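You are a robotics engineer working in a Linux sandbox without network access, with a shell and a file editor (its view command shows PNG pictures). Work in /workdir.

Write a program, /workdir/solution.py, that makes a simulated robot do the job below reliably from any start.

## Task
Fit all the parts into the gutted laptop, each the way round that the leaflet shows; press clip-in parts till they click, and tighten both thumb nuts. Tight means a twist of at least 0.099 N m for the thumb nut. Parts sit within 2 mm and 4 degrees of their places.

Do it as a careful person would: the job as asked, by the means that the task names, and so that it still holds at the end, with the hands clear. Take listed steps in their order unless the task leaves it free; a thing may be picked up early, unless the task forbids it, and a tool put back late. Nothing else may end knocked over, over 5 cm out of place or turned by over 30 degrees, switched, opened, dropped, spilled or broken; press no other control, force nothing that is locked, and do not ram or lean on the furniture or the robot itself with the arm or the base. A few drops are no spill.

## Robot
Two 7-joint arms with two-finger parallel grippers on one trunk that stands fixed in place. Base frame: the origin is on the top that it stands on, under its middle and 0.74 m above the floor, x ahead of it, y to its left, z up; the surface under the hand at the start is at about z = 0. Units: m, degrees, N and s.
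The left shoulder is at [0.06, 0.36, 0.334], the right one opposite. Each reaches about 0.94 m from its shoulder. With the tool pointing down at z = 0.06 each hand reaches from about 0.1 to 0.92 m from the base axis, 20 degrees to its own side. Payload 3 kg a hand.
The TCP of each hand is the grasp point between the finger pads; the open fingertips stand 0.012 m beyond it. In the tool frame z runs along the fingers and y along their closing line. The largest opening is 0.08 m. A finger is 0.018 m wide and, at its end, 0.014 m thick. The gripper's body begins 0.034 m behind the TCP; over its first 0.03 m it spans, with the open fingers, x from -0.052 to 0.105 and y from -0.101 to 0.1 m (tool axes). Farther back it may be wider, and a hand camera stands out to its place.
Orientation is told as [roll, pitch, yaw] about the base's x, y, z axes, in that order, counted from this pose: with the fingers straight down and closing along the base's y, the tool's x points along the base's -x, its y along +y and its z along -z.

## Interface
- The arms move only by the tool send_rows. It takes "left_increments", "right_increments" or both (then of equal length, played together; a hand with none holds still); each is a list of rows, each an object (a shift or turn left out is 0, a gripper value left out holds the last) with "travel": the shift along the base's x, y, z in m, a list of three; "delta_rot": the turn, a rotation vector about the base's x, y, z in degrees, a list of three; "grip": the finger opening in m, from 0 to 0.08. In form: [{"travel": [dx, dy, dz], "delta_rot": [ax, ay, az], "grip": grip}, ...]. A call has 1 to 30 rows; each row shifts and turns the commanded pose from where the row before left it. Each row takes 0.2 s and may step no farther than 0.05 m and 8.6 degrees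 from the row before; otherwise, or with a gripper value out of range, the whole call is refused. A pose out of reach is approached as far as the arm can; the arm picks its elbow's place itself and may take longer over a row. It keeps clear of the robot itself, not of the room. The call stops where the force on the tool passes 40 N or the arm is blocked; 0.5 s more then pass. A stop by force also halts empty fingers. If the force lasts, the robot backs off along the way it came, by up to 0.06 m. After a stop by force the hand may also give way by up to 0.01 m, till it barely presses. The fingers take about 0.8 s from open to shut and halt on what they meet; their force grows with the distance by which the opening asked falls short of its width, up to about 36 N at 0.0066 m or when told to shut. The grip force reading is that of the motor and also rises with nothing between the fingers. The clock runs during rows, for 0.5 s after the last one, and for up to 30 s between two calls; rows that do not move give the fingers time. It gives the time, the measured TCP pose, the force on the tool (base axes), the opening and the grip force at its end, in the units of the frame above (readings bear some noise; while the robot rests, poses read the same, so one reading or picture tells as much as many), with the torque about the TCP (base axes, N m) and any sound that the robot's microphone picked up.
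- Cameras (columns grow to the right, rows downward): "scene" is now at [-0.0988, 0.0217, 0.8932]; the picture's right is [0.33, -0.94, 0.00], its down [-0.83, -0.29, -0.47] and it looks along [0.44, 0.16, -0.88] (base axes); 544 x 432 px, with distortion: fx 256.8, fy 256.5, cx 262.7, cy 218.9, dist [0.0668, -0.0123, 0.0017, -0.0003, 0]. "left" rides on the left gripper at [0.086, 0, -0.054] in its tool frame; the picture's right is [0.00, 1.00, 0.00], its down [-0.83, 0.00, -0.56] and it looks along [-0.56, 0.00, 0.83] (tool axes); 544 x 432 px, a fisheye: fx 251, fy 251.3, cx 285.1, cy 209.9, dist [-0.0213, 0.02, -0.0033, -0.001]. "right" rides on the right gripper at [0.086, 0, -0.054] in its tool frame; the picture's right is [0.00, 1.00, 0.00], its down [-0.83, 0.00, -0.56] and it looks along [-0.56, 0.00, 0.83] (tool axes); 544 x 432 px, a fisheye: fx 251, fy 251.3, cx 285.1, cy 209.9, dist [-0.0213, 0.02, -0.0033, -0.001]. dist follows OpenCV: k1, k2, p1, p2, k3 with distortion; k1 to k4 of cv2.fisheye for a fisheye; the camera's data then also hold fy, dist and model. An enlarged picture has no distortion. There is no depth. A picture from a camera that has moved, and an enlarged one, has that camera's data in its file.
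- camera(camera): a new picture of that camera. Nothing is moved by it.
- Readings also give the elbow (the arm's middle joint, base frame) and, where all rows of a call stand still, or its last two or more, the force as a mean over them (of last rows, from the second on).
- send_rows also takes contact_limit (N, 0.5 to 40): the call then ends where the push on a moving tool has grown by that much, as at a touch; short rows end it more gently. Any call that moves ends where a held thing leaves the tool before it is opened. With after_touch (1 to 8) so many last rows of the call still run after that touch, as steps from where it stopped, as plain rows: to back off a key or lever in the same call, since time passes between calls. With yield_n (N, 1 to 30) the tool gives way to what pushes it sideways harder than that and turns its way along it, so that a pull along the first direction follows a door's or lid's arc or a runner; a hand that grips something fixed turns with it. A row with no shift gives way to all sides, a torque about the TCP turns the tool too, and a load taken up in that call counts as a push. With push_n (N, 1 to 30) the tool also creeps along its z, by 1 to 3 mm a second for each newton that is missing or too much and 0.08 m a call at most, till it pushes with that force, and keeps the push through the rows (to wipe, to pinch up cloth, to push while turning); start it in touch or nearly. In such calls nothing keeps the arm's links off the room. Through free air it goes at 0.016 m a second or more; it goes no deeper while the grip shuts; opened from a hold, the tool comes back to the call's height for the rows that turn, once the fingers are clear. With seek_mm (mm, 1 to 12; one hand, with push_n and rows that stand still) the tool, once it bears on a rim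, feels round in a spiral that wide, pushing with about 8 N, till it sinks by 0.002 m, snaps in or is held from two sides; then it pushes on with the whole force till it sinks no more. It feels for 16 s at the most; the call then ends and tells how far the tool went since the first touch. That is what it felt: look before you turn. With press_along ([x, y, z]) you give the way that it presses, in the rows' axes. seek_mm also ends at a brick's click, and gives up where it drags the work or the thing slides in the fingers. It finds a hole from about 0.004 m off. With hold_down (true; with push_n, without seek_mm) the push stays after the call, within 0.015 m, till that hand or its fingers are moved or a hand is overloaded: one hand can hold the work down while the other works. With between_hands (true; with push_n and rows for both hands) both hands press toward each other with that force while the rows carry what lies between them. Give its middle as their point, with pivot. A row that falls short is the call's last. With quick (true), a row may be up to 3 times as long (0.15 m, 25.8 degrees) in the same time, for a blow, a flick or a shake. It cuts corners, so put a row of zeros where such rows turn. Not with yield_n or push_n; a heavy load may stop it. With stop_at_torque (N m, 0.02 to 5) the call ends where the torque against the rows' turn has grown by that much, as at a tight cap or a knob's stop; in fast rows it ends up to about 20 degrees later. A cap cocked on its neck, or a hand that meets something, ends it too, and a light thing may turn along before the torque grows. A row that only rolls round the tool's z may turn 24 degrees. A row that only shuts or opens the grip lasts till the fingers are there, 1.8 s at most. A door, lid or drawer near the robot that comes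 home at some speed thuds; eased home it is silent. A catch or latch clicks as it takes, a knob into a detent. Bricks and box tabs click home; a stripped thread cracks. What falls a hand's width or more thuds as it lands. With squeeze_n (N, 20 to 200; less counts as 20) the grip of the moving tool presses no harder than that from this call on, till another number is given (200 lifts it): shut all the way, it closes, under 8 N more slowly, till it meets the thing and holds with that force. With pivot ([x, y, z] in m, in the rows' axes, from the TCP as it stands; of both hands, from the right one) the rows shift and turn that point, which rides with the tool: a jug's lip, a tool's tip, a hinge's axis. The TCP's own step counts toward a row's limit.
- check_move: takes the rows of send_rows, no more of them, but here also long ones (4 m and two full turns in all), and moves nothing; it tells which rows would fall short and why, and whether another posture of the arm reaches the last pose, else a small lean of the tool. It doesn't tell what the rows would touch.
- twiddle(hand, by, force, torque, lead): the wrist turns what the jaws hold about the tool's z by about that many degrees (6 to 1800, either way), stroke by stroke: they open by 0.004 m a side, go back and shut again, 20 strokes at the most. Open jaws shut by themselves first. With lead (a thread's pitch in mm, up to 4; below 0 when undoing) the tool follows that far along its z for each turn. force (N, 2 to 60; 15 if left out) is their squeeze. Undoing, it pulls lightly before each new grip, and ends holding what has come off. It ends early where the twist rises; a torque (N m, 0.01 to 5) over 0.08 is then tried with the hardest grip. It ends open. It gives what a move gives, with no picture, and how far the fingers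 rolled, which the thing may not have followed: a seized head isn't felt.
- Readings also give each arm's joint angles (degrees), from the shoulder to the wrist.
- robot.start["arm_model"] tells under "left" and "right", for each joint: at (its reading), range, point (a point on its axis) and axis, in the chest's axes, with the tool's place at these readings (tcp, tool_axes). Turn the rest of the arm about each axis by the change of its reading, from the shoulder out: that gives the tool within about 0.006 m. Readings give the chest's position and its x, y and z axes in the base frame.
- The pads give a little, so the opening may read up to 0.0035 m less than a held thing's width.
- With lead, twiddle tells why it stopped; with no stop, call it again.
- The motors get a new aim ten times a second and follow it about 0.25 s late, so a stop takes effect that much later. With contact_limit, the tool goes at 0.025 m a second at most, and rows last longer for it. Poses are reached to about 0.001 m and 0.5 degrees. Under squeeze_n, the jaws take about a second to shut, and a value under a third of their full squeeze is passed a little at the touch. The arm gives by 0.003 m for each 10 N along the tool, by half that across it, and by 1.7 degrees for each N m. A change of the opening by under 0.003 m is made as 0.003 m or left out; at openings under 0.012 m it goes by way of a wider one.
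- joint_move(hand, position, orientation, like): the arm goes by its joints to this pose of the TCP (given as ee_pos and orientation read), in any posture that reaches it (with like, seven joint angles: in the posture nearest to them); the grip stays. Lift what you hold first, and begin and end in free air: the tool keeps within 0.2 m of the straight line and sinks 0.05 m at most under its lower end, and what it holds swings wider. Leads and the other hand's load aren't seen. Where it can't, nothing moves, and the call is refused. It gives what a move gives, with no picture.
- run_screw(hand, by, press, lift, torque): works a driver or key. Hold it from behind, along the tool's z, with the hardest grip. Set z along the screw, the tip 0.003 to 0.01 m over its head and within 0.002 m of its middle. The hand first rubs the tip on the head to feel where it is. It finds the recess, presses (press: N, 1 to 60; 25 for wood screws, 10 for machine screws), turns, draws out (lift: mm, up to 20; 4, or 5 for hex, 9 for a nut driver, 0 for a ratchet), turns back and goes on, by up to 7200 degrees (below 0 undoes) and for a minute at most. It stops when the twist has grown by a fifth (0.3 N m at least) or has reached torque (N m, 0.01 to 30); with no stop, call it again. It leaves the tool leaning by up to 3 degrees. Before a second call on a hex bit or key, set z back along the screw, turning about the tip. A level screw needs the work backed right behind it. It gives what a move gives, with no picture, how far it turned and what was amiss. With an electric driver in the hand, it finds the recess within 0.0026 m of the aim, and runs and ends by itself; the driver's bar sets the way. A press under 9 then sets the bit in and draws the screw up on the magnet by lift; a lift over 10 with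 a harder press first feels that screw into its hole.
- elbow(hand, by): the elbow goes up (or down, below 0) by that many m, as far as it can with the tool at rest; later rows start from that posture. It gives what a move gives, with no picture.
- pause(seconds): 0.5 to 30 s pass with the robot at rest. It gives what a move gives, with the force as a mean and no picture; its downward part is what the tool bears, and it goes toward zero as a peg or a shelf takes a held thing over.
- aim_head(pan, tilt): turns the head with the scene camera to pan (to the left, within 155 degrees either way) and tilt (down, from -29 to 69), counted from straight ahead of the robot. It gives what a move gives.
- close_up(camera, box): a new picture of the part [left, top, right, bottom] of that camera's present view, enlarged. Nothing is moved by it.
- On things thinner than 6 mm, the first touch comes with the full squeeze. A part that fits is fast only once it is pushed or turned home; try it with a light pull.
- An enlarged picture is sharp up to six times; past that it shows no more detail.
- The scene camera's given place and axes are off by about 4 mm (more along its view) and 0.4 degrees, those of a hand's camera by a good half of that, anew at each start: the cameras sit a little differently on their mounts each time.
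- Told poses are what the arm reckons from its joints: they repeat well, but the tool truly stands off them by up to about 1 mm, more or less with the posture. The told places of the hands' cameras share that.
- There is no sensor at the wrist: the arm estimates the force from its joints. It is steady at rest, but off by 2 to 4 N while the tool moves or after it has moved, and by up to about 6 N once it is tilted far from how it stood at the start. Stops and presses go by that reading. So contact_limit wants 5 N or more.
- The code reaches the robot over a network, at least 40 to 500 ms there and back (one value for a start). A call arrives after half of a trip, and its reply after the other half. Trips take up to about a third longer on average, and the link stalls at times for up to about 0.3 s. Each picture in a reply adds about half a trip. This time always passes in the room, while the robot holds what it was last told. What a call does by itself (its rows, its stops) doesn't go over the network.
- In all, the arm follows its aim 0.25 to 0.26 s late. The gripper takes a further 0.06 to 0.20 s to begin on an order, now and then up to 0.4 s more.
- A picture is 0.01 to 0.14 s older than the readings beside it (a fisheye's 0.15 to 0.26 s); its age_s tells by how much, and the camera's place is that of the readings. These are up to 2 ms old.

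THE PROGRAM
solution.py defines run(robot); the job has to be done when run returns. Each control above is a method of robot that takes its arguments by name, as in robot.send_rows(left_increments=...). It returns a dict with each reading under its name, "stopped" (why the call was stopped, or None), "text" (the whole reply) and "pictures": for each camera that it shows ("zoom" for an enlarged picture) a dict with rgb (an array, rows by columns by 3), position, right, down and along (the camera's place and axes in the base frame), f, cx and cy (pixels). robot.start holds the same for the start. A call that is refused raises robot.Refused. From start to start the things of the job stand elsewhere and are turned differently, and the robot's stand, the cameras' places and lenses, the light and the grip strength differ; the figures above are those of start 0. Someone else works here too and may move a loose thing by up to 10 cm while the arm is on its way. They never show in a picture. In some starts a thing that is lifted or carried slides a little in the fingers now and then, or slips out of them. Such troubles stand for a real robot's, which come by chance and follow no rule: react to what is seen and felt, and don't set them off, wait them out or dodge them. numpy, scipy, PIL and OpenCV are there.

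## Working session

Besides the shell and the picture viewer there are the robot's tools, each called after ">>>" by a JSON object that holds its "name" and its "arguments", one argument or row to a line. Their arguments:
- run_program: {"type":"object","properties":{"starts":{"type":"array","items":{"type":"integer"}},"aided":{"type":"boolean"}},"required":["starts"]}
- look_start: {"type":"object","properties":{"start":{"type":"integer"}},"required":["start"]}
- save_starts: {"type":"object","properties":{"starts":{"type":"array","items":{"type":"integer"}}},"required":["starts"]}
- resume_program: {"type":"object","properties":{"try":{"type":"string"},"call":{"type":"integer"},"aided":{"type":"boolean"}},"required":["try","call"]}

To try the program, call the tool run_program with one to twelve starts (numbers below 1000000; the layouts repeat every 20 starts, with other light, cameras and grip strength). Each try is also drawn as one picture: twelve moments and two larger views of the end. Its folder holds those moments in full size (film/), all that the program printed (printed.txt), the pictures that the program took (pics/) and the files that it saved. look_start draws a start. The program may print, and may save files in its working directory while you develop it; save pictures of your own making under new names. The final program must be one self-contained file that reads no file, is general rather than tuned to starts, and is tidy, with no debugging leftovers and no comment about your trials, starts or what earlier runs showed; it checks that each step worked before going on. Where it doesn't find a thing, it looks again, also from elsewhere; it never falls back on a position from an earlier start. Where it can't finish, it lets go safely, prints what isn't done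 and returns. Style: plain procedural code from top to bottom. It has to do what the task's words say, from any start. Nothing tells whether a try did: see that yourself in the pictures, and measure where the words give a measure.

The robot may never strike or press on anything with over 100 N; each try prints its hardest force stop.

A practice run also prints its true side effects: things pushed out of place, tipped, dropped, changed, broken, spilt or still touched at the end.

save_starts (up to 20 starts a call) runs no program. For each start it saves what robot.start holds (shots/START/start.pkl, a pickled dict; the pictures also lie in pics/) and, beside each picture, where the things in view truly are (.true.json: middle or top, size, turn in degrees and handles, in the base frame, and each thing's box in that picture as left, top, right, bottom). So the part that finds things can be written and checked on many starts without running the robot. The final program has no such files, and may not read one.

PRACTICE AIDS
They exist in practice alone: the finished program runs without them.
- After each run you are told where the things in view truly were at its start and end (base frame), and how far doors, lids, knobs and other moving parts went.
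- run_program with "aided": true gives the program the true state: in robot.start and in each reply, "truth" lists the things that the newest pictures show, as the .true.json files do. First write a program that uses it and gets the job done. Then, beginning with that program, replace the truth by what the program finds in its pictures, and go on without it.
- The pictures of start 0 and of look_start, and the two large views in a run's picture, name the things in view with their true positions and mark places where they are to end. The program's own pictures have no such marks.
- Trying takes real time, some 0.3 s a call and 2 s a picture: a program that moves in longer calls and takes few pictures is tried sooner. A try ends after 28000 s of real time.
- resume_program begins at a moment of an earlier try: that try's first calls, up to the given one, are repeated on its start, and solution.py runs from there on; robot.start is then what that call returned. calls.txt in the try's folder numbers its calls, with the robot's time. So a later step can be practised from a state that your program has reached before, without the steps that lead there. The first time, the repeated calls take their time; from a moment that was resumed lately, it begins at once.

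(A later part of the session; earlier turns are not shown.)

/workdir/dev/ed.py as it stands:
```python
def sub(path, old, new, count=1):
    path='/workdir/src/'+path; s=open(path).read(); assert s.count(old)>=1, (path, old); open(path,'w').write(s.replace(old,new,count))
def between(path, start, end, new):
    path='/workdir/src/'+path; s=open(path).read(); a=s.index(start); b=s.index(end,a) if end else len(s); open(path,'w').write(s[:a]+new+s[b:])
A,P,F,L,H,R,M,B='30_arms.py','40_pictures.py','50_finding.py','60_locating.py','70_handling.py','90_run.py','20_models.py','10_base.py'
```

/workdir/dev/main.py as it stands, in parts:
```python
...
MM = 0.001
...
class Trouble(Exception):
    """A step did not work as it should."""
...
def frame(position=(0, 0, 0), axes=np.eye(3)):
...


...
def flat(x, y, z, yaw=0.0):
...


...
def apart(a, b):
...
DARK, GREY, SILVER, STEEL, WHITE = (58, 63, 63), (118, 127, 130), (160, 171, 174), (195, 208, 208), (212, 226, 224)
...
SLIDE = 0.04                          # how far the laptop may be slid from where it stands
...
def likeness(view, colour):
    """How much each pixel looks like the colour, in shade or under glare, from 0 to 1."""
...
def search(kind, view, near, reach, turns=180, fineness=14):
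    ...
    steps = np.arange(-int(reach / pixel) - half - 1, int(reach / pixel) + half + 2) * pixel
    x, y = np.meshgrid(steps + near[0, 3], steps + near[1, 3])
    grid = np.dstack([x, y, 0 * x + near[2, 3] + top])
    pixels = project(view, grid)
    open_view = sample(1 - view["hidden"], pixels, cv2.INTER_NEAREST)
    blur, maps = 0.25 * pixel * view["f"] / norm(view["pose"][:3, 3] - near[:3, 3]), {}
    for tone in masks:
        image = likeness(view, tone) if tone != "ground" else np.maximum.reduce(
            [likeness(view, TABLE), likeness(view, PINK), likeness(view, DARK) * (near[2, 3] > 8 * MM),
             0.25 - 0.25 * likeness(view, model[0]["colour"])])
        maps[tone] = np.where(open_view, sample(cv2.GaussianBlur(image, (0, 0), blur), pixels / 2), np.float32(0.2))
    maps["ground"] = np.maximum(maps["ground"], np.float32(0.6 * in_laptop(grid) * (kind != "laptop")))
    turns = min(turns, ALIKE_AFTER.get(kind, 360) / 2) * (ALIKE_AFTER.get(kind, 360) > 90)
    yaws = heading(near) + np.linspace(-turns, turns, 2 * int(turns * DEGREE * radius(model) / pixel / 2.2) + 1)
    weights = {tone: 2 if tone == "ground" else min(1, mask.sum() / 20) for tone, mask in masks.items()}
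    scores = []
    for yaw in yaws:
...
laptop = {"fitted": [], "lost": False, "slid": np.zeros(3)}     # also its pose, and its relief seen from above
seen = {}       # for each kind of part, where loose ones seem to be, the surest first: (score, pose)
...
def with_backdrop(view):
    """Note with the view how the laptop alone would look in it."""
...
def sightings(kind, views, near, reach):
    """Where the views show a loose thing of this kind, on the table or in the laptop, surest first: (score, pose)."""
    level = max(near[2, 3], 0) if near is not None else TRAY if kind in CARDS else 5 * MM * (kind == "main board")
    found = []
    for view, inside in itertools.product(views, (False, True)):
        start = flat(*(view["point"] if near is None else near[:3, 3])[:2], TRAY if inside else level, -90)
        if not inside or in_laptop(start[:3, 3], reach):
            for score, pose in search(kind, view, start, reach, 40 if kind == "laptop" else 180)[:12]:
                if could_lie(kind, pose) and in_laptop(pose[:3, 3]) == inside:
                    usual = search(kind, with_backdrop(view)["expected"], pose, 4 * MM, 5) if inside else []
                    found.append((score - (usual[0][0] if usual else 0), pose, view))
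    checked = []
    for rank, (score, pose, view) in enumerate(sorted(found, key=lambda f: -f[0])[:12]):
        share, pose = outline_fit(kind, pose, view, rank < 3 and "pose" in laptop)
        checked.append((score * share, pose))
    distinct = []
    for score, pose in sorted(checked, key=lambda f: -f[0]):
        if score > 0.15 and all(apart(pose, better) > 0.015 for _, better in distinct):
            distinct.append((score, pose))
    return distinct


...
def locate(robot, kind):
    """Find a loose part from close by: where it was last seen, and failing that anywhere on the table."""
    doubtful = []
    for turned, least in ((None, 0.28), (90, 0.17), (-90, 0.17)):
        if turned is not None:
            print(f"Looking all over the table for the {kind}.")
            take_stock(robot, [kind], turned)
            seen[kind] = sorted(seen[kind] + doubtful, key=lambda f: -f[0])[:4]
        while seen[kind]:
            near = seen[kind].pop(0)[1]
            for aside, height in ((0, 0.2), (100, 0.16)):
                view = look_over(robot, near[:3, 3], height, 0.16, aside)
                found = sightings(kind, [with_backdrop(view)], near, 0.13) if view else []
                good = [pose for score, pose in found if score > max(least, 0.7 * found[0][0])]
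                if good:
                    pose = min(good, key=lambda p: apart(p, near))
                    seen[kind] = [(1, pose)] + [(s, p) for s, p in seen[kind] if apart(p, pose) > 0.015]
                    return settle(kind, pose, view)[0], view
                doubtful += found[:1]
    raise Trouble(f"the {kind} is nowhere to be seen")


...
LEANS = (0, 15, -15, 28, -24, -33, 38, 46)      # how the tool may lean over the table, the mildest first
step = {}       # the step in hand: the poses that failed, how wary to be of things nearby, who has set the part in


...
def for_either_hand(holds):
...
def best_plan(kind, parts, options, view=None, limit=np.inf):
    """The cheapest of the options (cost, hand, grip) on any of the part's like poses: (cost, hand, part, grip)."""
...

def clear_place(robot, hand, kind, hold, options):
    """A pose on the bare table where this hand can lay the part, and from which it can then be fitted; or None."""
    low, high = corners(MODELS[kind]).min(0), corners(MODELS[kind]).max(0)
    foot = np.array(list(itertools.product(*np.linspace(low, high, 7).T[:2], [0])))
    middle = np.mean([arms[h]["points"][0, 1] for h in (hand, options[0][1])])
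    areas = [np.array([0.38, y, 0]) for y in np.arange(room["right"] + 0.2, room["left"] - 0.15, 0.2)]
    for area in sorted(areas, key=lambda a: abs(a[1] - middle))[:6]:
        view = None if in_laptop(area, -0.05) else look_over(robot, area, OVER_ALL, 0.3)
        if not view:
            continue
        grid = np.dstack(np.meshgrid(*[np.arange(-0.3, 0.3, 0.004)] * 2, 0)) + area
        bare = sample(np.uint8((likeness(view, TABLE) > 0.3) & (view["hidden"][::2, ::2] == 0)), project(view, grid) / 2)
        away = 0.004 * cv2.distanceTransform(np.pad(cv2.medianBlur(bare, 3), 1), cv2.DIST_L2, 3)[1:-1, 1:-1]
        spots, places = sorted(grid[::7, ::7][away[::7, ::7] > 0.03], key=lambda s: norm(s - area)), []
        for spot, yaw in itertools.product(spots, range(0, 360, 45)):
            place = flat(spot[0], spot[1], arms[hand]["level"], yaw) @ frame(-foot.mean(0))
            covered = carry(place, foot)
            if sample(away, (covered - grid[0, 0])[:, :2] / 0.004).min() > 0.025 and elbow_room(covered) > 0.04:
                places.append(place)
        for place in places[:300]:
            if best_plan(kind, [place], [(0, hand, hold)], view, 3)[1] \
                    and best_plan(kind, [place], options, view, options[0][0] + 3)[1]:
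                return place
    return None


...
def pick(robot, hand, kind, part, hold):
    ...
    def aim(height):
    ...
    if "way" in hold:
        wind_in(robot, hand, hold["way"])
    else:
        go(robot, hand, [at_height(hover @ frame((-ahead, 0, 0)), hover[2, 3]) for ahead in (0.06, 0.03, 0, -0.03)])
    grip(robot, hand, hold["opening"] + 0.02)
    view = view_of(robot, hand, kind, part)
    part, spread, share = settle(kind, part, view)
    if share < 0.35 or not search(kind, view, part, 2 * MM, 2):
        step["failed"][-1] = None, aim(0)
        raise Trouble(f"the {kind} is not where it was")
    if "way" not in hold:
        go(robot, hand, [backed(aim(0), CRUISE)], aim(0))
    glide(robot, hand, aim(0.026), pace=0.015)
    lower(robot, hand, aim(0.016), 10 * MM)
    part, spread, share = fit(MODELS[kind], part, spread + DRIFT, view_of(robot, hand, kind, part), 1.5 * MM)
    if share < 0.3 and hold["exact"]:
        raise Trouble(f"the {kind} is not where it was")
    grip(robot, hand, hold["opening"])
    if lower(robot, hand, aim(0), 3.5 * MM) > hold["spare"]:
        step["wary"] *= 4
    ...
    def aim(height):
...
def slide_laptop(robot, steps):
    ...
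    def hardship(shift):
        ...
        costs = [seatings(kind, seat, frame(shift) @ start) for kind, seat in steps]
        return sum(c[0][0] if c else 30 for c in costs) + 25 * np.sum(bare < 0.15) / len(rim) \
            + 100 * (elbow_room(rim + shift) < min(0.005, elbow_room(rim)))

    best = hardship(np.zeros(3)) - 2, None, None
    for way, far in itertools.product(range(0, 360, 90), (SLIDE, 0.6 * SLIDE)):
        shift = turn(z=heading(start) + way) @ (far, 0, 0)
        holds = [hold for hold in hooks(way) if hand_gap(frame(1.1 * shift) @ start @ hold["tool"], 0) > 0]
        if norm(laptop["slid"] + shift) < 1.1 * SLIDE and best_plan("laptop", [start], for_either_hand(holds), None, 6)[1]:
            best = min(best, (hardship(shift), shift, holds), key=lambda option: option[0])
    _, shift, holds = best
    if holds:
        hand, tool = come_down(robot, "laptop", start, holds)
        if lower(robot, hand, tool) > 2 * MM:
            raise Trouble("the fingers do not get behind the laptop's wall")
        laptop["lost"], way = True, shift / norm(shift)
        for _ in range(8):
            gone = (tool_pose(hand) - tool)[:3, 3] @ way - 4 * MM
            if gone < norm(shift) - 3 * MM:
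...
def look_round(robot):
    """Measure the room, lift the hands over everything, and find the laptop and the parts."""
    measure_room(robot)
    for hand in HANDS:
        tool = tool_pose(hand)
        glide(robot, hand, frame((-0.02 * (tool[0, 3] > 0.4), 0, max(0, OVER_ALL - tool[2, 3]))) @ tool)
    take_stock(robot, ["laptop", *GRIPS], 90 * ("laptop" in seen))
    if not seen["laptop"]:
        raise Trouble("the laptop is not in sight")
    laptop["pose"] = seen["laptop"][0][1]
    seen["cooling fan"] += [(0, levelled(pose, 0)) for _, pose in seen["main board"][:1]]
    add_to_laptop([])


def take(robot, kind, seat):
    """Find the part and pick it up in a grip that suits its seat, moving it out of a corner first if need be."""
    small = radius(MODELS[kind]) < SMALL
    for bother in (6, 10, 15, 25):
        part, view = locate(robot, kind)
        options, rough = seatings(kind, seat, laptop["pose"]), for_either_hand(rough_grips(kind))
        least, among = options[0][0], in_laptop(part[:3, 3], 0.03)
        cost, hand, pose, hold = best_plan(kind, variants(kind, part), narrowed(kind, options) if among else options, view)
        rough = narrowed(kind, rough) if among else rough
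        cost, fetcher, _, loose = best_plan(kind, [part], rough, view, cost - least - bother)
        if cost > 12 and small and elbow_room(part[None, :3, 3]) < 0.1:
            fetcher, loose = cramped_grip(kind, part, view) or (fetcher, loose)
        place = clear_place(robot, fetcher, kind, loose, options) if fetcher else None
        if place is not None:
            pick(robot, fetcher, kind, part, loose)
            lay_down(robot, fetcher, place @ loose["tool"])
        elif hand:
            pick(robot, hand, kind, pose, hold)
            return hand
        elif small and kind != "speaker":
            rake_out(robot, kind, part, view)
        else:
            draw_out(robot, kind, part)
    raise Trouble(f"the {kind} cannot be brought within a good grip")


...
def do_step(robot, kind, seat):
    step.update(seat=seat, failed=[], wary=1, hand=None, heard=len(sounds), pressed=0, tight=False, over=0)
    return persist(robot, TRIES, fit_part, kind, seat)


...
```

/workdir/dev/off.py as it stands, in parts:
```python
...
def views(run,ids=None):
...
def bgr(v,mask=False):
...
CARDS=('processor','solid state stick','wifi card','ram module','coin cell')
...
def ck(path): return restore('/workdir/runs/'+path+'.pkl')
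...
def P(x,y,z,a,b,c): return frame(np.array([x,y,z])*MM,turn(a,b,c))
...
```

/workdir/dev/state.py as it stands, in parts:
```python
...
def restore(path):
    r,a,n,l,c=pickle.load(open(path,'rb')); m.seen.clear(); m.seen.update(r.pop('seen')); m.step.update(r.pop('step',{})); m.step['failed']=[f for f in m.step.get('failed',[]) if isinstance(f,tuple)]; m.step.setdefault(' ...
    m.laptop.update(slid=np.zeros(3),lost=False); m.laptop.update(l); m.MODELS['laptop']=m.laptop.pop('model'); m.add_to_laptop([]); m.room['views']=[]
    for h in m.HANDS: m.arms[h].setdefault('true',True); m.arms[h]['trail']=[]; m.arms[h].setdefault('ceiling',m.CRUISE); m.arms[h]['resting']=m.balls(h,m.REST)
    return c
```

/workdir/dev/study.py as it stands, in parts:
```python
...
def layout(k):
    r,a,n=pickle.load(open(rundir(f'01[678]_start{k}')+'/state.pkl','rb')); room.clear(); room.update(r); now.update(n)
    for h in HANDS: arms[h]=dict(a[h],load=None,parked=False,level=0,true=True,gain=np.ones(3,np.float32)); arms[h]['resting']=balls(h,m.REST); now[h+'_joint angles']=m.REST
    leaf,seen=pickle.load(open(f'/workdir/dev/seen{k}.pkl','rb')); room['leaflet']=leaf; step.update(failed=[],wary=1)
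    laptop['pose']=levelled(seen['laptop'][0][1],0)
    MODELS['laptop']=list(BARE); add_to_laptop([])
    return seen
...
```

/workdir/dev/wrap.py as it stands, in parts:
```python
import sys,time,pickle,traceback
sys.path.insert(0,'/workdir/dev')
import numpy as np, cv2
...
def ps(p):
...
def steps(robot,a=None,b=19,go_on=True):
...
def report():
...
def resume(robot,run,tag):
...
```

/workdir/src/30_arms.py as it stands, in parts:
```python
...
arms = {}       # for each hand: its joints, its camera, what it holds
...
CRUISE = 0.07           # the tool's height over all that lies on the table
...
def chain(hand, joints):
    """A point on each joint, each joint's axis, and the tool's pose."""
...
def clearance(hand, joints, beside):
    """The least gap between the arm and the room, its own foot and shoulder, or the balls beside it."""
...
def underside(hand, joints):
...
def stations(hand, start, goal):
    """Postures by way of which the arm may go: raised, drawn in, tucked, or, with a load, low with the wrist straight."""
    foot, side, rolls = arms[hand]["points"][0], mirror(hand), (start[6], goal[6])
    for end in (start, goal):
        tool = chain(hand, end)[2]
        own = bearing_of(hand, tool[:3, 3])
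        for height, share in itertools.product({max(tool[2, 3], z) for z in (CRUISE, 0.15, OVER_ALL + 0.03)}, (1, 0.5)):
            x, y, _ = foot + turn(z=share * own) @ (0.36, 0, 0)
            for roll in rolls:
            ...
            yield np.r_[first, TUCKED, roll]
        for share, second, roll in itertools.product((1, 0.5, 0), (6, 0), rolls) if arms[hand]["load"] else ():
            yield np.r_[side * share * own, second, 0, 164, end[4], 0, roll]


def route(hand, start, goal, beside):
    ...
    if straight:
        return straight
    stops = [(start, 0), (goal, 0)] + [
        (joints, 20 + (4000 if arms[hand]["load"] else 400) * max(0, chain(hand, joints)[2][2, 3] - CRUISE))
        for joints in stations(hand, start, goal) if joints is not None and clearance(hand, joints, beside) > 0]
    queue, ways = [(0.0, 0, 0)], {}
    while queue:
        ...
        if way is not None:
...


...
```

```bash
cd /workdir; cat > /tmp/e.py <<'E'
exec(open('/workdir/dev/ed.py').read())
sub(A,'''    stops = [(start, 0), (goal, 0)] + [
        (joints, 20 + (4000 if arms[hand]["load"] else 400) * max(0, chain(hand, joints)[2][2, 3] - CRUISE))
        for joints in stations(hand, start, goal) if joints is not None and clearance(hand, joints, beside) > 0]
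''','''    stops, lowest = [(start, 0), (goal, 0)], min(0.04, underside(hand, start) - MM, underside(hand, goal) - MM)
    for joints in stations(hand, start, goal):
        if joints is not None and underside(hand, joints) > lowest and clearance(hand, joints, beside) > 0:
            over = max(0, chain(hand, joints)[2][2, 3] - CRUISE)
            stops.append((joints, 20 + (4000 if arms[hand]["load"] else 400) * over))
''')
sub(F,'''likeness(view, DARK) * (near[2, 3] > 8 * MM),''','''likeness(view, DARK) * (kind in CARDS),''')
sub(L,'''        checked.append((score * share, pose))
''','''        checked.append((score * share * 0.5 ** sum(apart(pose, place) < 0.012 for place in step["absent"]), pose))
''')
sub(L,'''    doubtful = []
    for turned, least''','''    doubtful = []
    if len(step["absent"]) % 3 == 2:
        seen[kind] = []
    for turned, least''')
sub(L,'''DRIFT =''','''step = {"absent": []}       # the step in hand: what has failed where, and how far the part has got
DRIFT =''')
sub(H,'''step = {}       # the step in hand: the poses that failed, how wary to be of things nearby, who has set the part in
''','')
sub(H,'''        step["failed"][-1] = None, aim(0)
        raise Trouble(f"the {kind} is not where it was")
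''','''        step["failed"][-1] = None, aim(0)
        step["absent"].append(part)
        raise Trouble(f"the {kind} is not where it was")
''')
sub(R,'failed=[], wary=1,','failed=[], absent=[], wary=1,')
sub(H,'def clear_place(robot, hand, kind, hold, options):','def clear_place(robot, hand, kind, part, hold, options):')
sub(H,'''    for area in sorted(areas, key=lambda a: abs(a[1] - middle))[:6]:
''','''    ends = np.array([part, laptop["pose"] @ step["seat"]])[:, :3, 3]
    for area in sorted(areas, key=lambda a: abs(a[1] - middle) + norm(a - ends, axis=1).sum())[:6]:
''')
sub(R,'clear_place(robot, fetcher, kind, loose, options)','clear_place(robot, fetcher, kind, part, loose, options)')
sub(R,'''    laptop["pose"] = seen["laptop"][0][1]
''','''    laptop["pose"] = laptop["home"] = seen["laptop"][0][1]
''')
sub(H,'''        if norm(laptop["slid"] + shift) < 1.1 * SLIDE and best_plan("laptop", [start], for_either_hand(holds), None, 6)[1]:
            best = min(best, (hardship(shift), shift, holds), key=lambda option: option[0])
''','''        farther = norm(laptop["slid"] + shift) > 1.1 * SLIDE
        if (not farther or apart(frame(shift) @ start, laptop["home"]) < SLIDE) \\
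                and best_plan("laptop", [start], for_either_hand(holds), None, 6)[1]:
            best = min(best, (hardship(shift) + 15 * farther, shift, holds), key=lambda option: option[0])
''')
E
python /tmp/e.py; sh build.sh; sed -i "s/m.step.setdefault('wary',1)/m.step.setdefault('wary',1); m.step.setdefault('absent',[])/" dev/state.py; sed -i "s/step.update(failed=\[\],wary=1)/step.update(failed=[],wary=1,absent=[])/" dev/study.py; cd dev; python t_m6.py x | awk '{print $(NF-5)}' | tr '\n' ' '; cat > t_m7.py <<'E'
from off import *
ck('062_start33/ck_done5'); v=views('062_start33',[101])[0]; v['maps']={}
print([(round(s,2),ps(p)) for s,p in sightings('coin cell',[with_backdrop(v)],P(311,-149,7.9,0,0,0),0.13)])
E
python t_m7.py; cd ..; grep "CHECKPOINT done14" runs/062_start29/log.txt
cat > solution.py <<'E'
import sys; sys.path.insert(0,'/workdir/dev')
from wrap import *
def run(robot):
    robot=resume(robot,'062_start29','done14'); m.laptop['home']=m.flat(.318,.51,0,-89); steps(robot,15,17); report()
E
```

```text
150 93 72 150 72 72 129 86 115 150 150 72 150 150 150 390 90 89 92 129 116 87 71 87 93 91 [(np.float64(0.93), '(307.03 -150.62 11.36 | 0.07 0.06 -90.11)'), (np.float64(0.38), '(379.49 -74.10 2.95 | -10.21 -13.10 -86.26)')]
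1252  1205 CHECKPOINT done14 call 1252awk: cmd. line:1: (FILENAME=- FNR=27) fatal: attempt to access field -3
```

```bash
cd /workdir; sed -i 's/itertools.product((1, 0.5, 0), (6, 0), rolls)/itertools.product((1, 0.5, 0), (6, 1, -5), rolls)/' src/30_arms.py; sh build.sh; cd dev; python t_m6.py x | head -26 | awk '{print $(NF-5)}' | tr '\n' ' '
```

```text
150 98 72 150 72 72 108 83 109 150 150 72 117 150 150 110 90 85 98 122 109 87 71 87 93 91 
```

>>> {"name": "resume_program", "arguments": {
  "try": "062_start29",
  "call": 1252
}}

```text
start 29: the program ran to its end; ended at 2446 s after 334 calls; force stops 8, the hardest at 42 N; side effects: none; picture: runs/063_start29/film.png
truly, at the start (base frame, m): gutted laptop middle [0.318, 0.51, 0.009], turned -89.0 degrees; main board middle [0.148, 0.834, 0.016], turned -16.0 degrees; heat sink middle [0.41, 0.814, 0.009], turned -100.0 degrees; cooling fan middle [0.227, 0.99, 0.005], turned -127.0 degrees; port board middle [0.524, 0.023, 0.005], turned -128.0 degrees; laptop speaker middle [0.489, 0.323, 0.005], turned -77.0 degrees; laptop speaker middle [0.367, -0.024, 0.005], turned 92.0 degrees; processor middle [0.228, 0.169, 0.015], turned -95.0 degrees; ram module middle [0.229, 0.243, 0.016], turned -95.0 degrees; ram module middle [0.29, 0.238, 0.016], turned -95.0 degrees; solid state stick middle [0.284, 0.14, 0.016], turned -95.0 degrees; wifi card middle [0.223, 0.109, 0.016], turned -95.0 degrees; coin cell middle [0.274, 0.069, 0.016], turned -95.0 degrees; thumb nut middle [0.443, 0.152, 0.005], turned 83.0 degrees; charging jack middle [0.439, 0.212, 0.006], turned -140.0 degrees; hinge cover middle [0.378, 0.047, 0.005], turned -20.0 degrees
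truly, at the end (base frame, m): gutted laptop middle [0.324, 0.51, 0.009], turned -89.0 degrees; main board middle [0.358, 0.479, 0.022], turned -89.0 degrees; heat sink middle [0.472, 0.535, 0.011], turned 128.0 degrees; cooling fan middle [0.383, 0.635, 0.019], turned -88.0 degrees; port board middle [0.325, 0.644, 0.019], turned -88.0 degrees; laptop speaker middle [0.489, 0.323, 0.005], turned -77.0 degrees; laptop speaker middle [0.367, -0.024, 0.005], turned 92.0 degrees; processor middle [0.373, 0.547, 0.019], turned -89.0 degrees; ram module middle [0.335, 0.44, 0.02], turned -89.0 degrees; ram module middle [0.385, 0.441, 0.02], turned -89.0 degrees; solid state stick middle [0.317, 0.534, 0.02], turned -89.0 degrees; wifi card middle [0.388, 0.39, 0.02], turned -89.0 degrees; coin cell middle [0.338, 0.389, 0.021], turned 118.0 degrees; thumb nut middle [0.406, 0.533, 0.019], turned -162.0 degrees; thumb nut middle [0.353, 0.54, 0.024], turned -134.0 degrees; charging jack middle [0.402, 0.345, 0.019], turned -110.0 degrees
15 fingers do not get behind laptop's wall. x2; 15 left hand has no clear way to its aim. x3
```

```bash
cd /workdir; grep -E " <|SAY|STOP" runs/063_start29/log.txt | grep -v best_plan | sed 's/±([^)]*)//; s/^ *//; s/  */ /g' | cut -c1-200 | head -12; sed -n 1,3p runs/063_start29/log.txt | cut -c1-300; cd dev; cat > t_m3.py <<'E'
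from off import *
ims=[cv2.resize(bgr(v),(500,500),interpolation=cv2.INTER_AREA) for v in views('063_start29',[1])+views('062_start29',[int(sys.argv[1])])]
cv2.imwrite('/workdir/o.png',np.hstack(ims))
E
python t_m3.py $(awk '$1>1252 && $3=="picture"{print $4}' ../runs/062_start29/log.txt | sed -n 2p)
```

```text
1261 545 <find_laptop 5.2s (285.40 511.85 -0.65 | 0.16 -0.07 -90.70)
1267 551 <come_down 3.4s ('left', '(384.30 529.67 26.31 | -179.93 0.16 179.30)')
1270 554 <slide_laptop TROUBLE the fingers do not get behind the laptop's wall
1270 554 <fit_part TROUBLE the fingers do not get behind the laptop's wall
1270 554 SAY Trouble: the fingers do not get behind the laptop's wall.
1276 559 <find_laptop 3.7s (285.34 512.47 -0.09 | 0.15 -0.05 -90.73)
1283 567 <come_down 5.6s ('left', '(384.25 530.24 26.85 | 179.95 -0.15 -0.73)')
1286 570 <slide_laptop TROUBLE the fingers do not get behind the laptop's wall
1286 570 <fit_part TROUBLE the fingers do not get behind the laptop's wall
1286 570 SAY Trouble: the fingers do not get behind the laptop's wall.
1292 575 <find_laptop 4.1s (285.22 511.89 -0.17 | 0.16 -0.06 -90.71)
1297 580 <come_down 2.2s ('left', '(383.65 491.69 26.83 | -179.94 0.16 179.29)')
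1252   540 STEP 15 hard disk
1253   540 send r  ([0.0, 0.1, 15.7], [0.0, -0.0, -0.0]) t 1899.5 (362.7 350.8 70.5) [0.0, 0.3, 58.6] F [0.3, 0.5, 0.0] gap 0.0 gf 28.7  stops so far: 5, the hardest at 42 N
1254   541 join r  1.0 t 1901.9 (517.8 189.1 214.1) [0.2, 0.2, 55.1] F [-0.2, 0.6, 0.0] gap 0.0 gf 29.0  stops so far: 5, the hardest at 42 N
```

View /workdir/o.png

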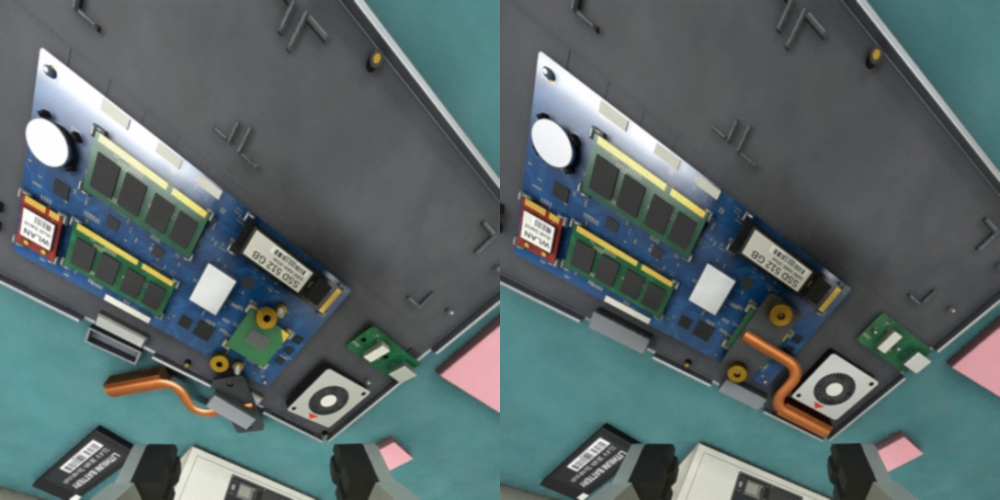

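```bash
cd /workdir && wc -l src/*.py && cat src/10_base.py src/20_models.py
```

```text
   89 src/10_base.py
  183 src/20_models.py
  401 src/30_arms.py
  116 src/40_pictures.py
  174 src/50_finding.py
  251 src/60_locating.py
  499 src/70_handling.py
  143 src/90_run.py
 1856 total
"""Refit the gutted laptop: find each part with the hand cameras, set it in its place, press it home, tighten the nuts.

A pose is a 4 x 4 matrix in metres. A model is a list of upright prisms, written in millimetres in the thing's own
frame. The laptop's frame has x to the right and y toward the hinges; each part has the same axes once it is fitted.
"""
import heapq
import itertools

import cv2
import numpy as np
from numpy.linalg import inv, norm
from scipy.optimize import least_squares
from scipy.spatial.transform import Rotation

MM = 0.001
DEGREE = np.pi / 180
HANDS = ("left", "right")
TIP = 0.0127        # the fingertips beyond the tool's point


class Trouble(Exception):
    """A step did not work as it should."""


# ---------------------------------------------------------------- poses

def frame(position=(0, 0, 0), axes=np.eye(3)):
    pose = np.eye(4)
    pose[:3, :3], pose[:3, 3] = axes, position
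    return pose


def turn(x=0.0, y=0.0, z=0.0):
    return Rotation.from_euler("xyz", [x, y, z], degrees=True).as_matrix()


def flat(x, y, z, yaw=0.0):
    return frame((x, y, z), turn(z=yaw))


def upright(x, y, z, yaw, lean=0.0):
    """The tool with its fingers down, leaning about its closing line."""
    return frame((x, y, z), turn(y=lean + 180, z=yaw))


def tips_at(x, y, z, yaw, lean=0.0):
    """The tool with the lowest edge of its fingertips at a point."""
    return upright(x, y, z, yaw, lean) @ frame((0.009 * np.sign(lean), 0, -TIP))


def raised(pose, by):
    return frame((0, 0, by)) @ pose


def at_height(pose, height):
    return raised(pose, height - pose[2, 3])


def backed(pose, height):
    """The tool drawn back along its fingers to a height."""
    return pose @ frame((0, 0, (height - pose[2, 3]) / pose[2, 2]))


def nudge(step):
    return frame(step[:3], Rotation.from_rotvec(step[3:]).as_matrix())


def difference(pose):
    return np.r_[pose[:3, 3], Rotation.from_matrix(pose[:3, :3]).as_rotvec()]


def carry(pose, points):
    return np.asarray(points) @ pose[:3, :3].T + pose[:3, 3]


def heading(pose):
    """The yaw of a thing or of the tool, in degrees."""
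    return np.degrees(np.arctan2(-pose[0, 1], pose[1, 1]))


def apart(a, b):
    return norm(a[:2, 3] - b[:2, 3])


def doubt(across, up, tilt, yaw):
    """The covariance of a pose, from millimetres and degrees."""
    return np.diag(np.r_[across * MM, across * MM, up * MM, tilt * DEGREE, tilt * DEGREE, yaw * DEGREE] ** 2)


# ---------------------------------------------------------------- what the things look like

TABLE, PINK, FLOOR, HOLE = (70, 115, 115), (220, 150, 165), (94, 101, 104), (45, 50, 50)
DARK, GREY, SILVER, STEEL, WHITE = (58, 63, 63), (118, 127, 130), (160, 171, 174), (195, 208, 208), (212, 226, 224)
GREEN, BLUE, RED = (62, 118, 88), (62, 90, 128), (145, 72, 66)
YELLOW, GOLD, COPPER, BEIGE = (228, 200, 88), (195, 178, 90), (177, 114, 70), (215, 214, 180)


def prism(rim, low, high, colour, sharp=True):
    """The rim runs anticlockwise. Only sharp prisms have edges to measure by; the others just hide things."""
    return {"rim": np.array(rim, float) * MM, "low": low * MM, "high": high * MM, "colour": colour, "sharp": sharp,
            "shade": 0.55}


def smooth(shape):
    """A shape with rounded rims, of which only the outline shows."""
    return dict(shape, shade=1.0)


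def block(x, y, wide, deep, low, high, colour, corner=0.0, sharp=True):
    rim = []
    for k, (sx, sy) in enumerate(((1, 1), (-1, 1), (-1, -1), (1, -1))):
        for a in np.radians(90 * k + np.linspace(0, 90, 4 if corner else 1)):
            rim.append((x + sx * (wide / 2 - corner) + corner * np.cos(a),
                        y + sy * (deep / 2 - corner) + corner * np.sin(a)))
    return prism(rim, low, high, colour, sharp)


def patch(left, right, front, back, level, colour):
    return block((left + right) / 2, (front + back) / 2, right - left, back - front, level, level, colour)


def disc(x, y, wide, low, high, colour, deep=None, sharp=True):
    a = np.linspace(0, 2 * np.pi, 20, endpoint=False)
    return prism(np.c_[x + wide / 2 * np.cos(a), y + (deep or wide) / 2 * np.sin(a)], low, high, colour, sharp)


def pipe_side(offset):
    a = np.radians(np.linspace(0, 90, 7))
    first = np.c_[-31 - (15 + offset) * np.sin(a), 15 - (15 + offset) * np.cos(a)]
    second = np.c_[-61 + (15 - offset) * np.cos(a), 31 + (15 - offset) * np.sin(a)]
    return np.vstack([(14, -offset), first, second, (-116, 46 - offset)])


BOARD_POSTS = ((-66, -14), (-66, 82), (130, -14), (130, 82), (32, 34))
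PINS = [(-66, 82, 18.5), (130, -14, 18.5), (-140, -6, 16.8), (-112, -6, 16.8), (-146, 31, 16.5), (-100, 77, 16.5),
        *((x, y, 16.5) for x in (-148, 148) for y in (-51, -89))]
BOSSES = [(x, y) for x in (-162, 0, 162) for y in (-106, 106)]
WALLS = ((0, -113.7, 328, 2.5), (-168.7, -65, 2.5, 88), (-168.7, 60, 2.5, 98), (168.7, -24, 2.5, 170),
         (168.7, 97, 2.5, 24), (0, 113.7, 55, 2.5), (-125, 113.7, 78, 2.5), (125, 113.7, 78, 2.5))
CARD_SOCKETS = ((38, 26, 65.5), (38, -24, 65.5), (89, 28, 19.9))
CHIPS = ((-96.5, 23.5, 7.4), (-96.5, 11.5, 7.4), (-96.5, -0.5, 7.4), (-28.9, 34.9, 14.7), (-13.5, 36.4, 9.6),
         (-38, -16, 8.5), (23.5, 0.4, 7.5), (53.8, 0.4, 7.7), (84, 0, 8.75))
MODELS = {
    "laptop": [
        block(0, 0, 339.5, 229.5, 0, 10, FLOOR, sharp=False),
        *(disc(x, y, 8.1, 13, 13, GOLD) for x, y in BOARD_POSTS),
        *(disc(x, -6, 7.3, 11.9, 11.9, GOLD) for x in (-140, -112)),
        *(disc(x, y, 3.6, 10, top - 2, FLOOR, sharp=False) for x, y, top in PINS),
        *(disc(x, y, 1.9, top, top, WHITE) for x, y, top in PINS),
        *(disc(x, y, 6, 10, 16.2, DARK, sharp=False) for x, y in BOSSES),
        *(disc(x, y, 3.2, 16.3, 16.3, GOLD) for x, y in BOSSES),
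        *(block(x, 105, 40, 12, 10, 16.8, STEEL, sharp=False) for x in (-57, 57)),
        *(block(x, 105, 36.6, 8.5, 18, 18, WHITE) for x in (-57, 57)),
        *(block(*wall, 10, 17.6, FLOOR, sharp=False) for wall in WALLS),
        *(block(*wall, 17.7, 17.7, STEEL) for wall in WALLS)],
    "main board": [
        block(0, 0, 208.15, 108.15, 0, 1.6, BLUE, 2), block(-19, 0, 21.7, 29.7, 1.6, 10.6, STEEL, 0.7),
        disc(-98, 48, 4.5, 1.61, 1.61, HOLE), disc(98, -48, 4.5, 1.61, 1.61, HOLE),
        block(-68, 16, 34, 34, 1.6, 4.9, BEIGE),
        *(disc(-68, y, 9.3, 1.6, 7.55, GOLD) for y in (46, -14)),
        *(disc(-68, y, 5, 7.55, 14.5, STEEL, sharp=False) for y in (46, -14)),
        *(disc(-68, y, 3, 17, 17, WHITE) for y in (46, -14)),
        *(block(x, y, wide, 23.6, 1.6, 4.9, DARK) for x, y, wide in CARD_SOCKETS),
        *(block(x, y - 10.7, wide, 2.2, 4.95, 4.95, GOLD) for x, y, wide in CARD_SOCKETS),
        block(-56, -40, 77.5, 15.9, 1.6, 4.9, DARK), block(-93.65, -40, 2.2, 15.9, 4.95, 4.95, GOLD),
        disc(89, -22, 16, 1.6, 4.9, DARK), disc(89, -22, 8.1, 4.95, 4.95, GOLD),
        block(27, 50.5, 34.2, 5.2, 1.6, 2.9, WHITE),
        *(block(x, -50.6, 14.2, 5.2, 1.6, 2.9, WHITE) for x in (11, 37, 67)),
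        *(block(x, y, wide, wide, 1.8, 1.8, DARK) for x, y, wide in CHIPS)],
    "processor": [
        block(0, 0, 37.7, 37.7, 0, 1.6, GREEN), block(0, 0, 18.1, 11.9, 1.6, 2.5, GREY),
        prism([(-18.1, -18.1), (-10, -18.1), (-18.1, -10)], 1.65, 1.65, YELLOW)],
    "solid state stick": [
        block(0, 0, 80.3, 22.1, 0, 1.65, DARK), block(9.1, 0, 47.6, 17.5, 1.65, 3.45, DARK, sharp=False),
        patch(-14, 32.2, -8.06, 8.06, 3.5, WHITE), patch(-40.1, -36, -10.2, 10.2, 1.66, GOLD)],
    "wifi card": [
        block(0, 0, 22.15, 30.2, 0, 1.68, RED, 1), block(0, 0, 18, 18, 1.68, 3.45, GREY, sharp=False),
        block(0, 0, 17.1, 17.1, 3.5, 3.5, WHITE), *(disc(x, 12, 2.7, 2.9, 2.9, GOLD) for x in (-5, 5)),
        patch(-9.06, -3.75, -14.9, -11.35, 1.69, GOLD), patch(-1.35, 9.5, -14.9, -11.35, 1.69, GOLD)],
    "ram module": [
        block(0, 0, 67.9, 30.2, 0, 1.64, GREEN, 1),
        *(block(16.07 * k, 2, 12.1, 18.1, 1.64, 3.27, DARK) for k in (-1.5, -0.5, 0.5, 1.5)),
        patch(-32.3, -10.2, -14.9, -11.35, 1.65, GOLD), patch(-6.8, 31.7, -14.9, -11.35, 1.65, GOLD)],
    "coin cell": [disc(0, 0, 20.1, 0, 2.85, STEEL)],
    "cooling fan": [
        block(0, 0, 56.2, 56.2, 0, 9.85, DARK, 3), block(0, 0, 55.8, 55.8, 9.9, 9.9, STEEL, 3),
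        disc(0, 0, 38.1, 9.91, 9.91, DARK), disc(0, 0, 15.1, 9.92, 9.92, STEEL),
        prism([(0, 27.2), (-6.75, 20.1), (6.75, 20.1)], 9.92, 9.92, RED),
        *(disc(s, s, 4.5, 9.91, 9.91, HOLE) for s in (-23, 23))],
    "port board": [
        block(0, 0, 62.25, 28.15, 0, 1.56, GREEN, 2), block(-23.5, 0, 16.5, 14.5, 1.56, 9.3, STEEL),
        block(10.55, 0, 8.9, 18, 1.56, 7.8, WHITE), *(disc(x, 0, 4.4, 1.57, 1.57, HOLE) for x in (-3, 25))],
    "heat sink": [
        block(0, 0, 30, 76, 10.7, 13.7, GREY, 4), *(disc(0, y, 5.9, 13.71, 13.71, HOLE) for y in (-30, 30)),
        block(-86.8, 46.2, 57.8, 16.2, 0, 13.3, COPPER),
        prism(np.vstack([pipe_side(-5), pipe_side(5)[::-1]]), 13.8, 15.5, COPPER)],
    "thumb nut": [
        disc(0, 0, 15, 9, 9, GOLD), disc(0, 0, 16.2, 0, 8.3, HOLE, sharp=False), disc(0, 0, 5.9, 9.01, 9.01, HOLE)],
    "hinge cover": [smooth(block(0, 0, 43.8, 15.65, 0, 10.2, GREY, 0.6))],
    "charging jack": [
        smooth(block(0, 0, 17.9, 13.8, 0.7, 10.7, YELLOW, 1)), patch(-8.06, -1.94, -7.17, 7.17, 11.3, STEEL)],
    "hard disk": [
        block(0, 0, 78.1, 53.6, 0, 8.3, SILVER), patch(-21.75, 34.25, -21, 21, 8.9, WHITE),
        patch(-39, -32.7, -18, 18, 8.9, DARK)],
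    "battery": [
        block(0, 0, 160, 55.6, 0, 8.4, DARK), patch(-64.3, 14.2, -22.1, -9, 8.9, WHITE),
        patch(54.1, 72.8, 19.9, 28.2, 8.9, WHITE)],
    "speaker": [
        block(0, 0, 24.1, 50.2, 0, 9, DARK, 3.5), disc(0, 0, 16.15, 9.5, 9.5, STEEL, 25.7),
        *(disc(0, y, 8.45, 9.55, 9.55, BLUE) for y in (-19, 19)),
        *(disc(0, y, 4.3, 9.56, 9.56, HOLE) for y in (-19, 19))],
}
ALIKE_AFTER = {"coin cell": 30, "thumb nut": 30, "hinge cover": 180, "speaker": 180}
TRAY, LEAFLET = 14 * MM, 0.423        # the height of the cards on their tray, the width of the leaflet
PITCH, TIGHT = 0.8 * MM, 0.125        # the studs' thread, and the twist to tighten to (N m)
SLIDE = 0.04                          # how far the laptop may be slid from where it stands
CARDS = ("processor", "solid state stick", "wifi card", "ram module", "coin cell")
ROUND = ("coin cell", "thumb nut")
CLIP_IN = CARDS + ("hinge cover", "charging jack", "hard disk", "battery")
HEMMED_IN = ("hinge cover", "hard disk", "battery")     # these leave the fingers little room to open

# The leaflet's steps: each part and where its foot belongs in the laptop.
STEPS = (("main board", 32, 34, 13),
         ("processor", -36, 50, 17.9), ("solid state stick", -24, -6, 17.9), ("wifi card", 121, 62, 17.9),
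         ("ram module", 70, 60, 17.9), ("ram module", 70, 10, 17.9), ("coin cell", 121, 12, 17.9),
         ("cooling fan", -123, 54, 10), ("port board", -137, -6, 11.9),
         ("heat sink", -36, 50, 10), ("thumb nut", -36, 80, 23.5), ("thumb nut", -36, 20, 23.5),
         ("hinge cover", -57, 105, 10), ("hinge cover", 57, 105, 10), ("charging jack", 158, 72, 10),
         ("hard disk", 85, -70, 10), ("battery", -44, -70, 10), ("speaker", -148, -70, 10), ("speaker", 148, -70, 10))

# Grips that leave the fingers room in the laptop, the best first: where on the part (x, y), the closing line,
# the width there, the fingertips' height over the part's foot, and how far over its seat the part is let go.
GRIPS = {"main board": [(-19, 0, "y", 29.7, 7.6, 0)],
         "processor": [(0, 0, "x", 37.7, -1.2, 0)],
         "solid state stick": [(5, 0, "y", 22.1, -1.2, 0)],
         "wifi card": [(0, 0, "x", 22.15, -1.0, 1.2)],
         "ram module": [(x, 0, "y", 30.2, -1.2, 0) for x in (0, 20, -20)],
         "coin cell": [(0, 0, "y", 20.1, 0.3, 2.4)],
         "cooling fan": [(0, 0, "y", 56.2, 4.5, 0), (0, 0, "x", 56.2, 5.5, 0)],
         "port board": [(10.5, 0, "y", 18, 2.5, 0)],
         "heat sink": [(-46, 23, "x", 10, 12, 0)],
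         "thumb nut": [(0, 0, "x", 16.2, 4.2, 0)],
         "hinge cover": [(0, 6.5, "x", 43.8, 5.7, 3)],
         "charging jack": [(-2, 0, "y", 13.8, 4.5, 0)],
         "hard disk": [(0, 0, "y", 53.6, 3, 0)],
         "battery": [(x, 0, "y", 55.6, 3, 0) for x in (0, 22, -25, -50, 62)],
         "speaker": [(0, 0, "y", 50.2, 3, 0), (0, 0, "x", 24.1, 4.5, 4.5)]}
# The blocks by which a part can be fetched out of a corner: where (x, y), their size, and the fingertips' height.
HANDLES = {"main board": [(-19, 0, 21.7, 29.7, 4)],
           "processor": [(0, 0, 37.7, 37.7, -1.2)],
           "solid state stick": [(0, 0, 80.3, 22.1, -1.2)],
           "wifi card": [(0, 0, 22.15, 30.2, -1.2)],
           "ram module": [(0, 0, 67.9, 30.2, -1.2)],
           "coin cell": [(0, 0, 20.1, 20.1, 0.3)],
           "cooling fan": [(0, 0, 56.2, 56.2, 1.5)],
           "port board": [(10.5, 0, 8.9, 18, 2.5), (-23.5, 0, 16.5, 14.5, 2.5)],
           "heat sink": [(-46, 23, 10, 16, 10), (0, 0, 30, 76, 8)],
           "thumb nut": [(0, 0, 16.2, 16.2, 1.5)],
           "hinge cover": [(0, 0, 43.8, 15.65, 1.5)],
           "charging jack": [(0, 0, 17.9, 13.8, 1.5)],
           "hard disk": [(0, 0, 78.1, 53.6, 1.5)],
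           "battery": [(0, 0, 160, 55.6, 1.5)],
           "speaker": [(0, 0, 24.1, 50.2, 1.5)]}
# How high each part is where the fingers take it.
SIDES = {"main board": 10.6, "port board": 7.8, "heat sink": 15.5}
# The flat top on which a thing is pressed or drawn along: where (x, y), how high, and how far from there it extends.
TOPS = {"main board": (-19, 0, 10.6, 5, 8), "processor": (0, 0, 2.5, 5, 3),
        "solid state stick": (0, 0, 3.5, 10, 4), "wifi card": (0, 0, 3.5, 5, 5), "ram module": (0, 0, 3.27, 22, 5),
        "coin cell": (0, 0, 2.85, 5, 5), "cooling fan": (0, 0, 9.9, 18, 18), "port board": (10.5, 0, 7.8, 2, 5),
        "heat sink": (0, 0, 15.5, 8, 2), "thumb nut": (0, 0, 9, 3, 3), "hinge cover": (0, 0, 10.2, 14, 3),
        "charging jack": (0, 0, 11.3, 4, 3), "hard disk": (0, 0, 8.9, 22, 15), "battery": (0, 0, 8.4, 45, 15),
        "speaker": (0, 0, 9.5, 5, 15)}
```

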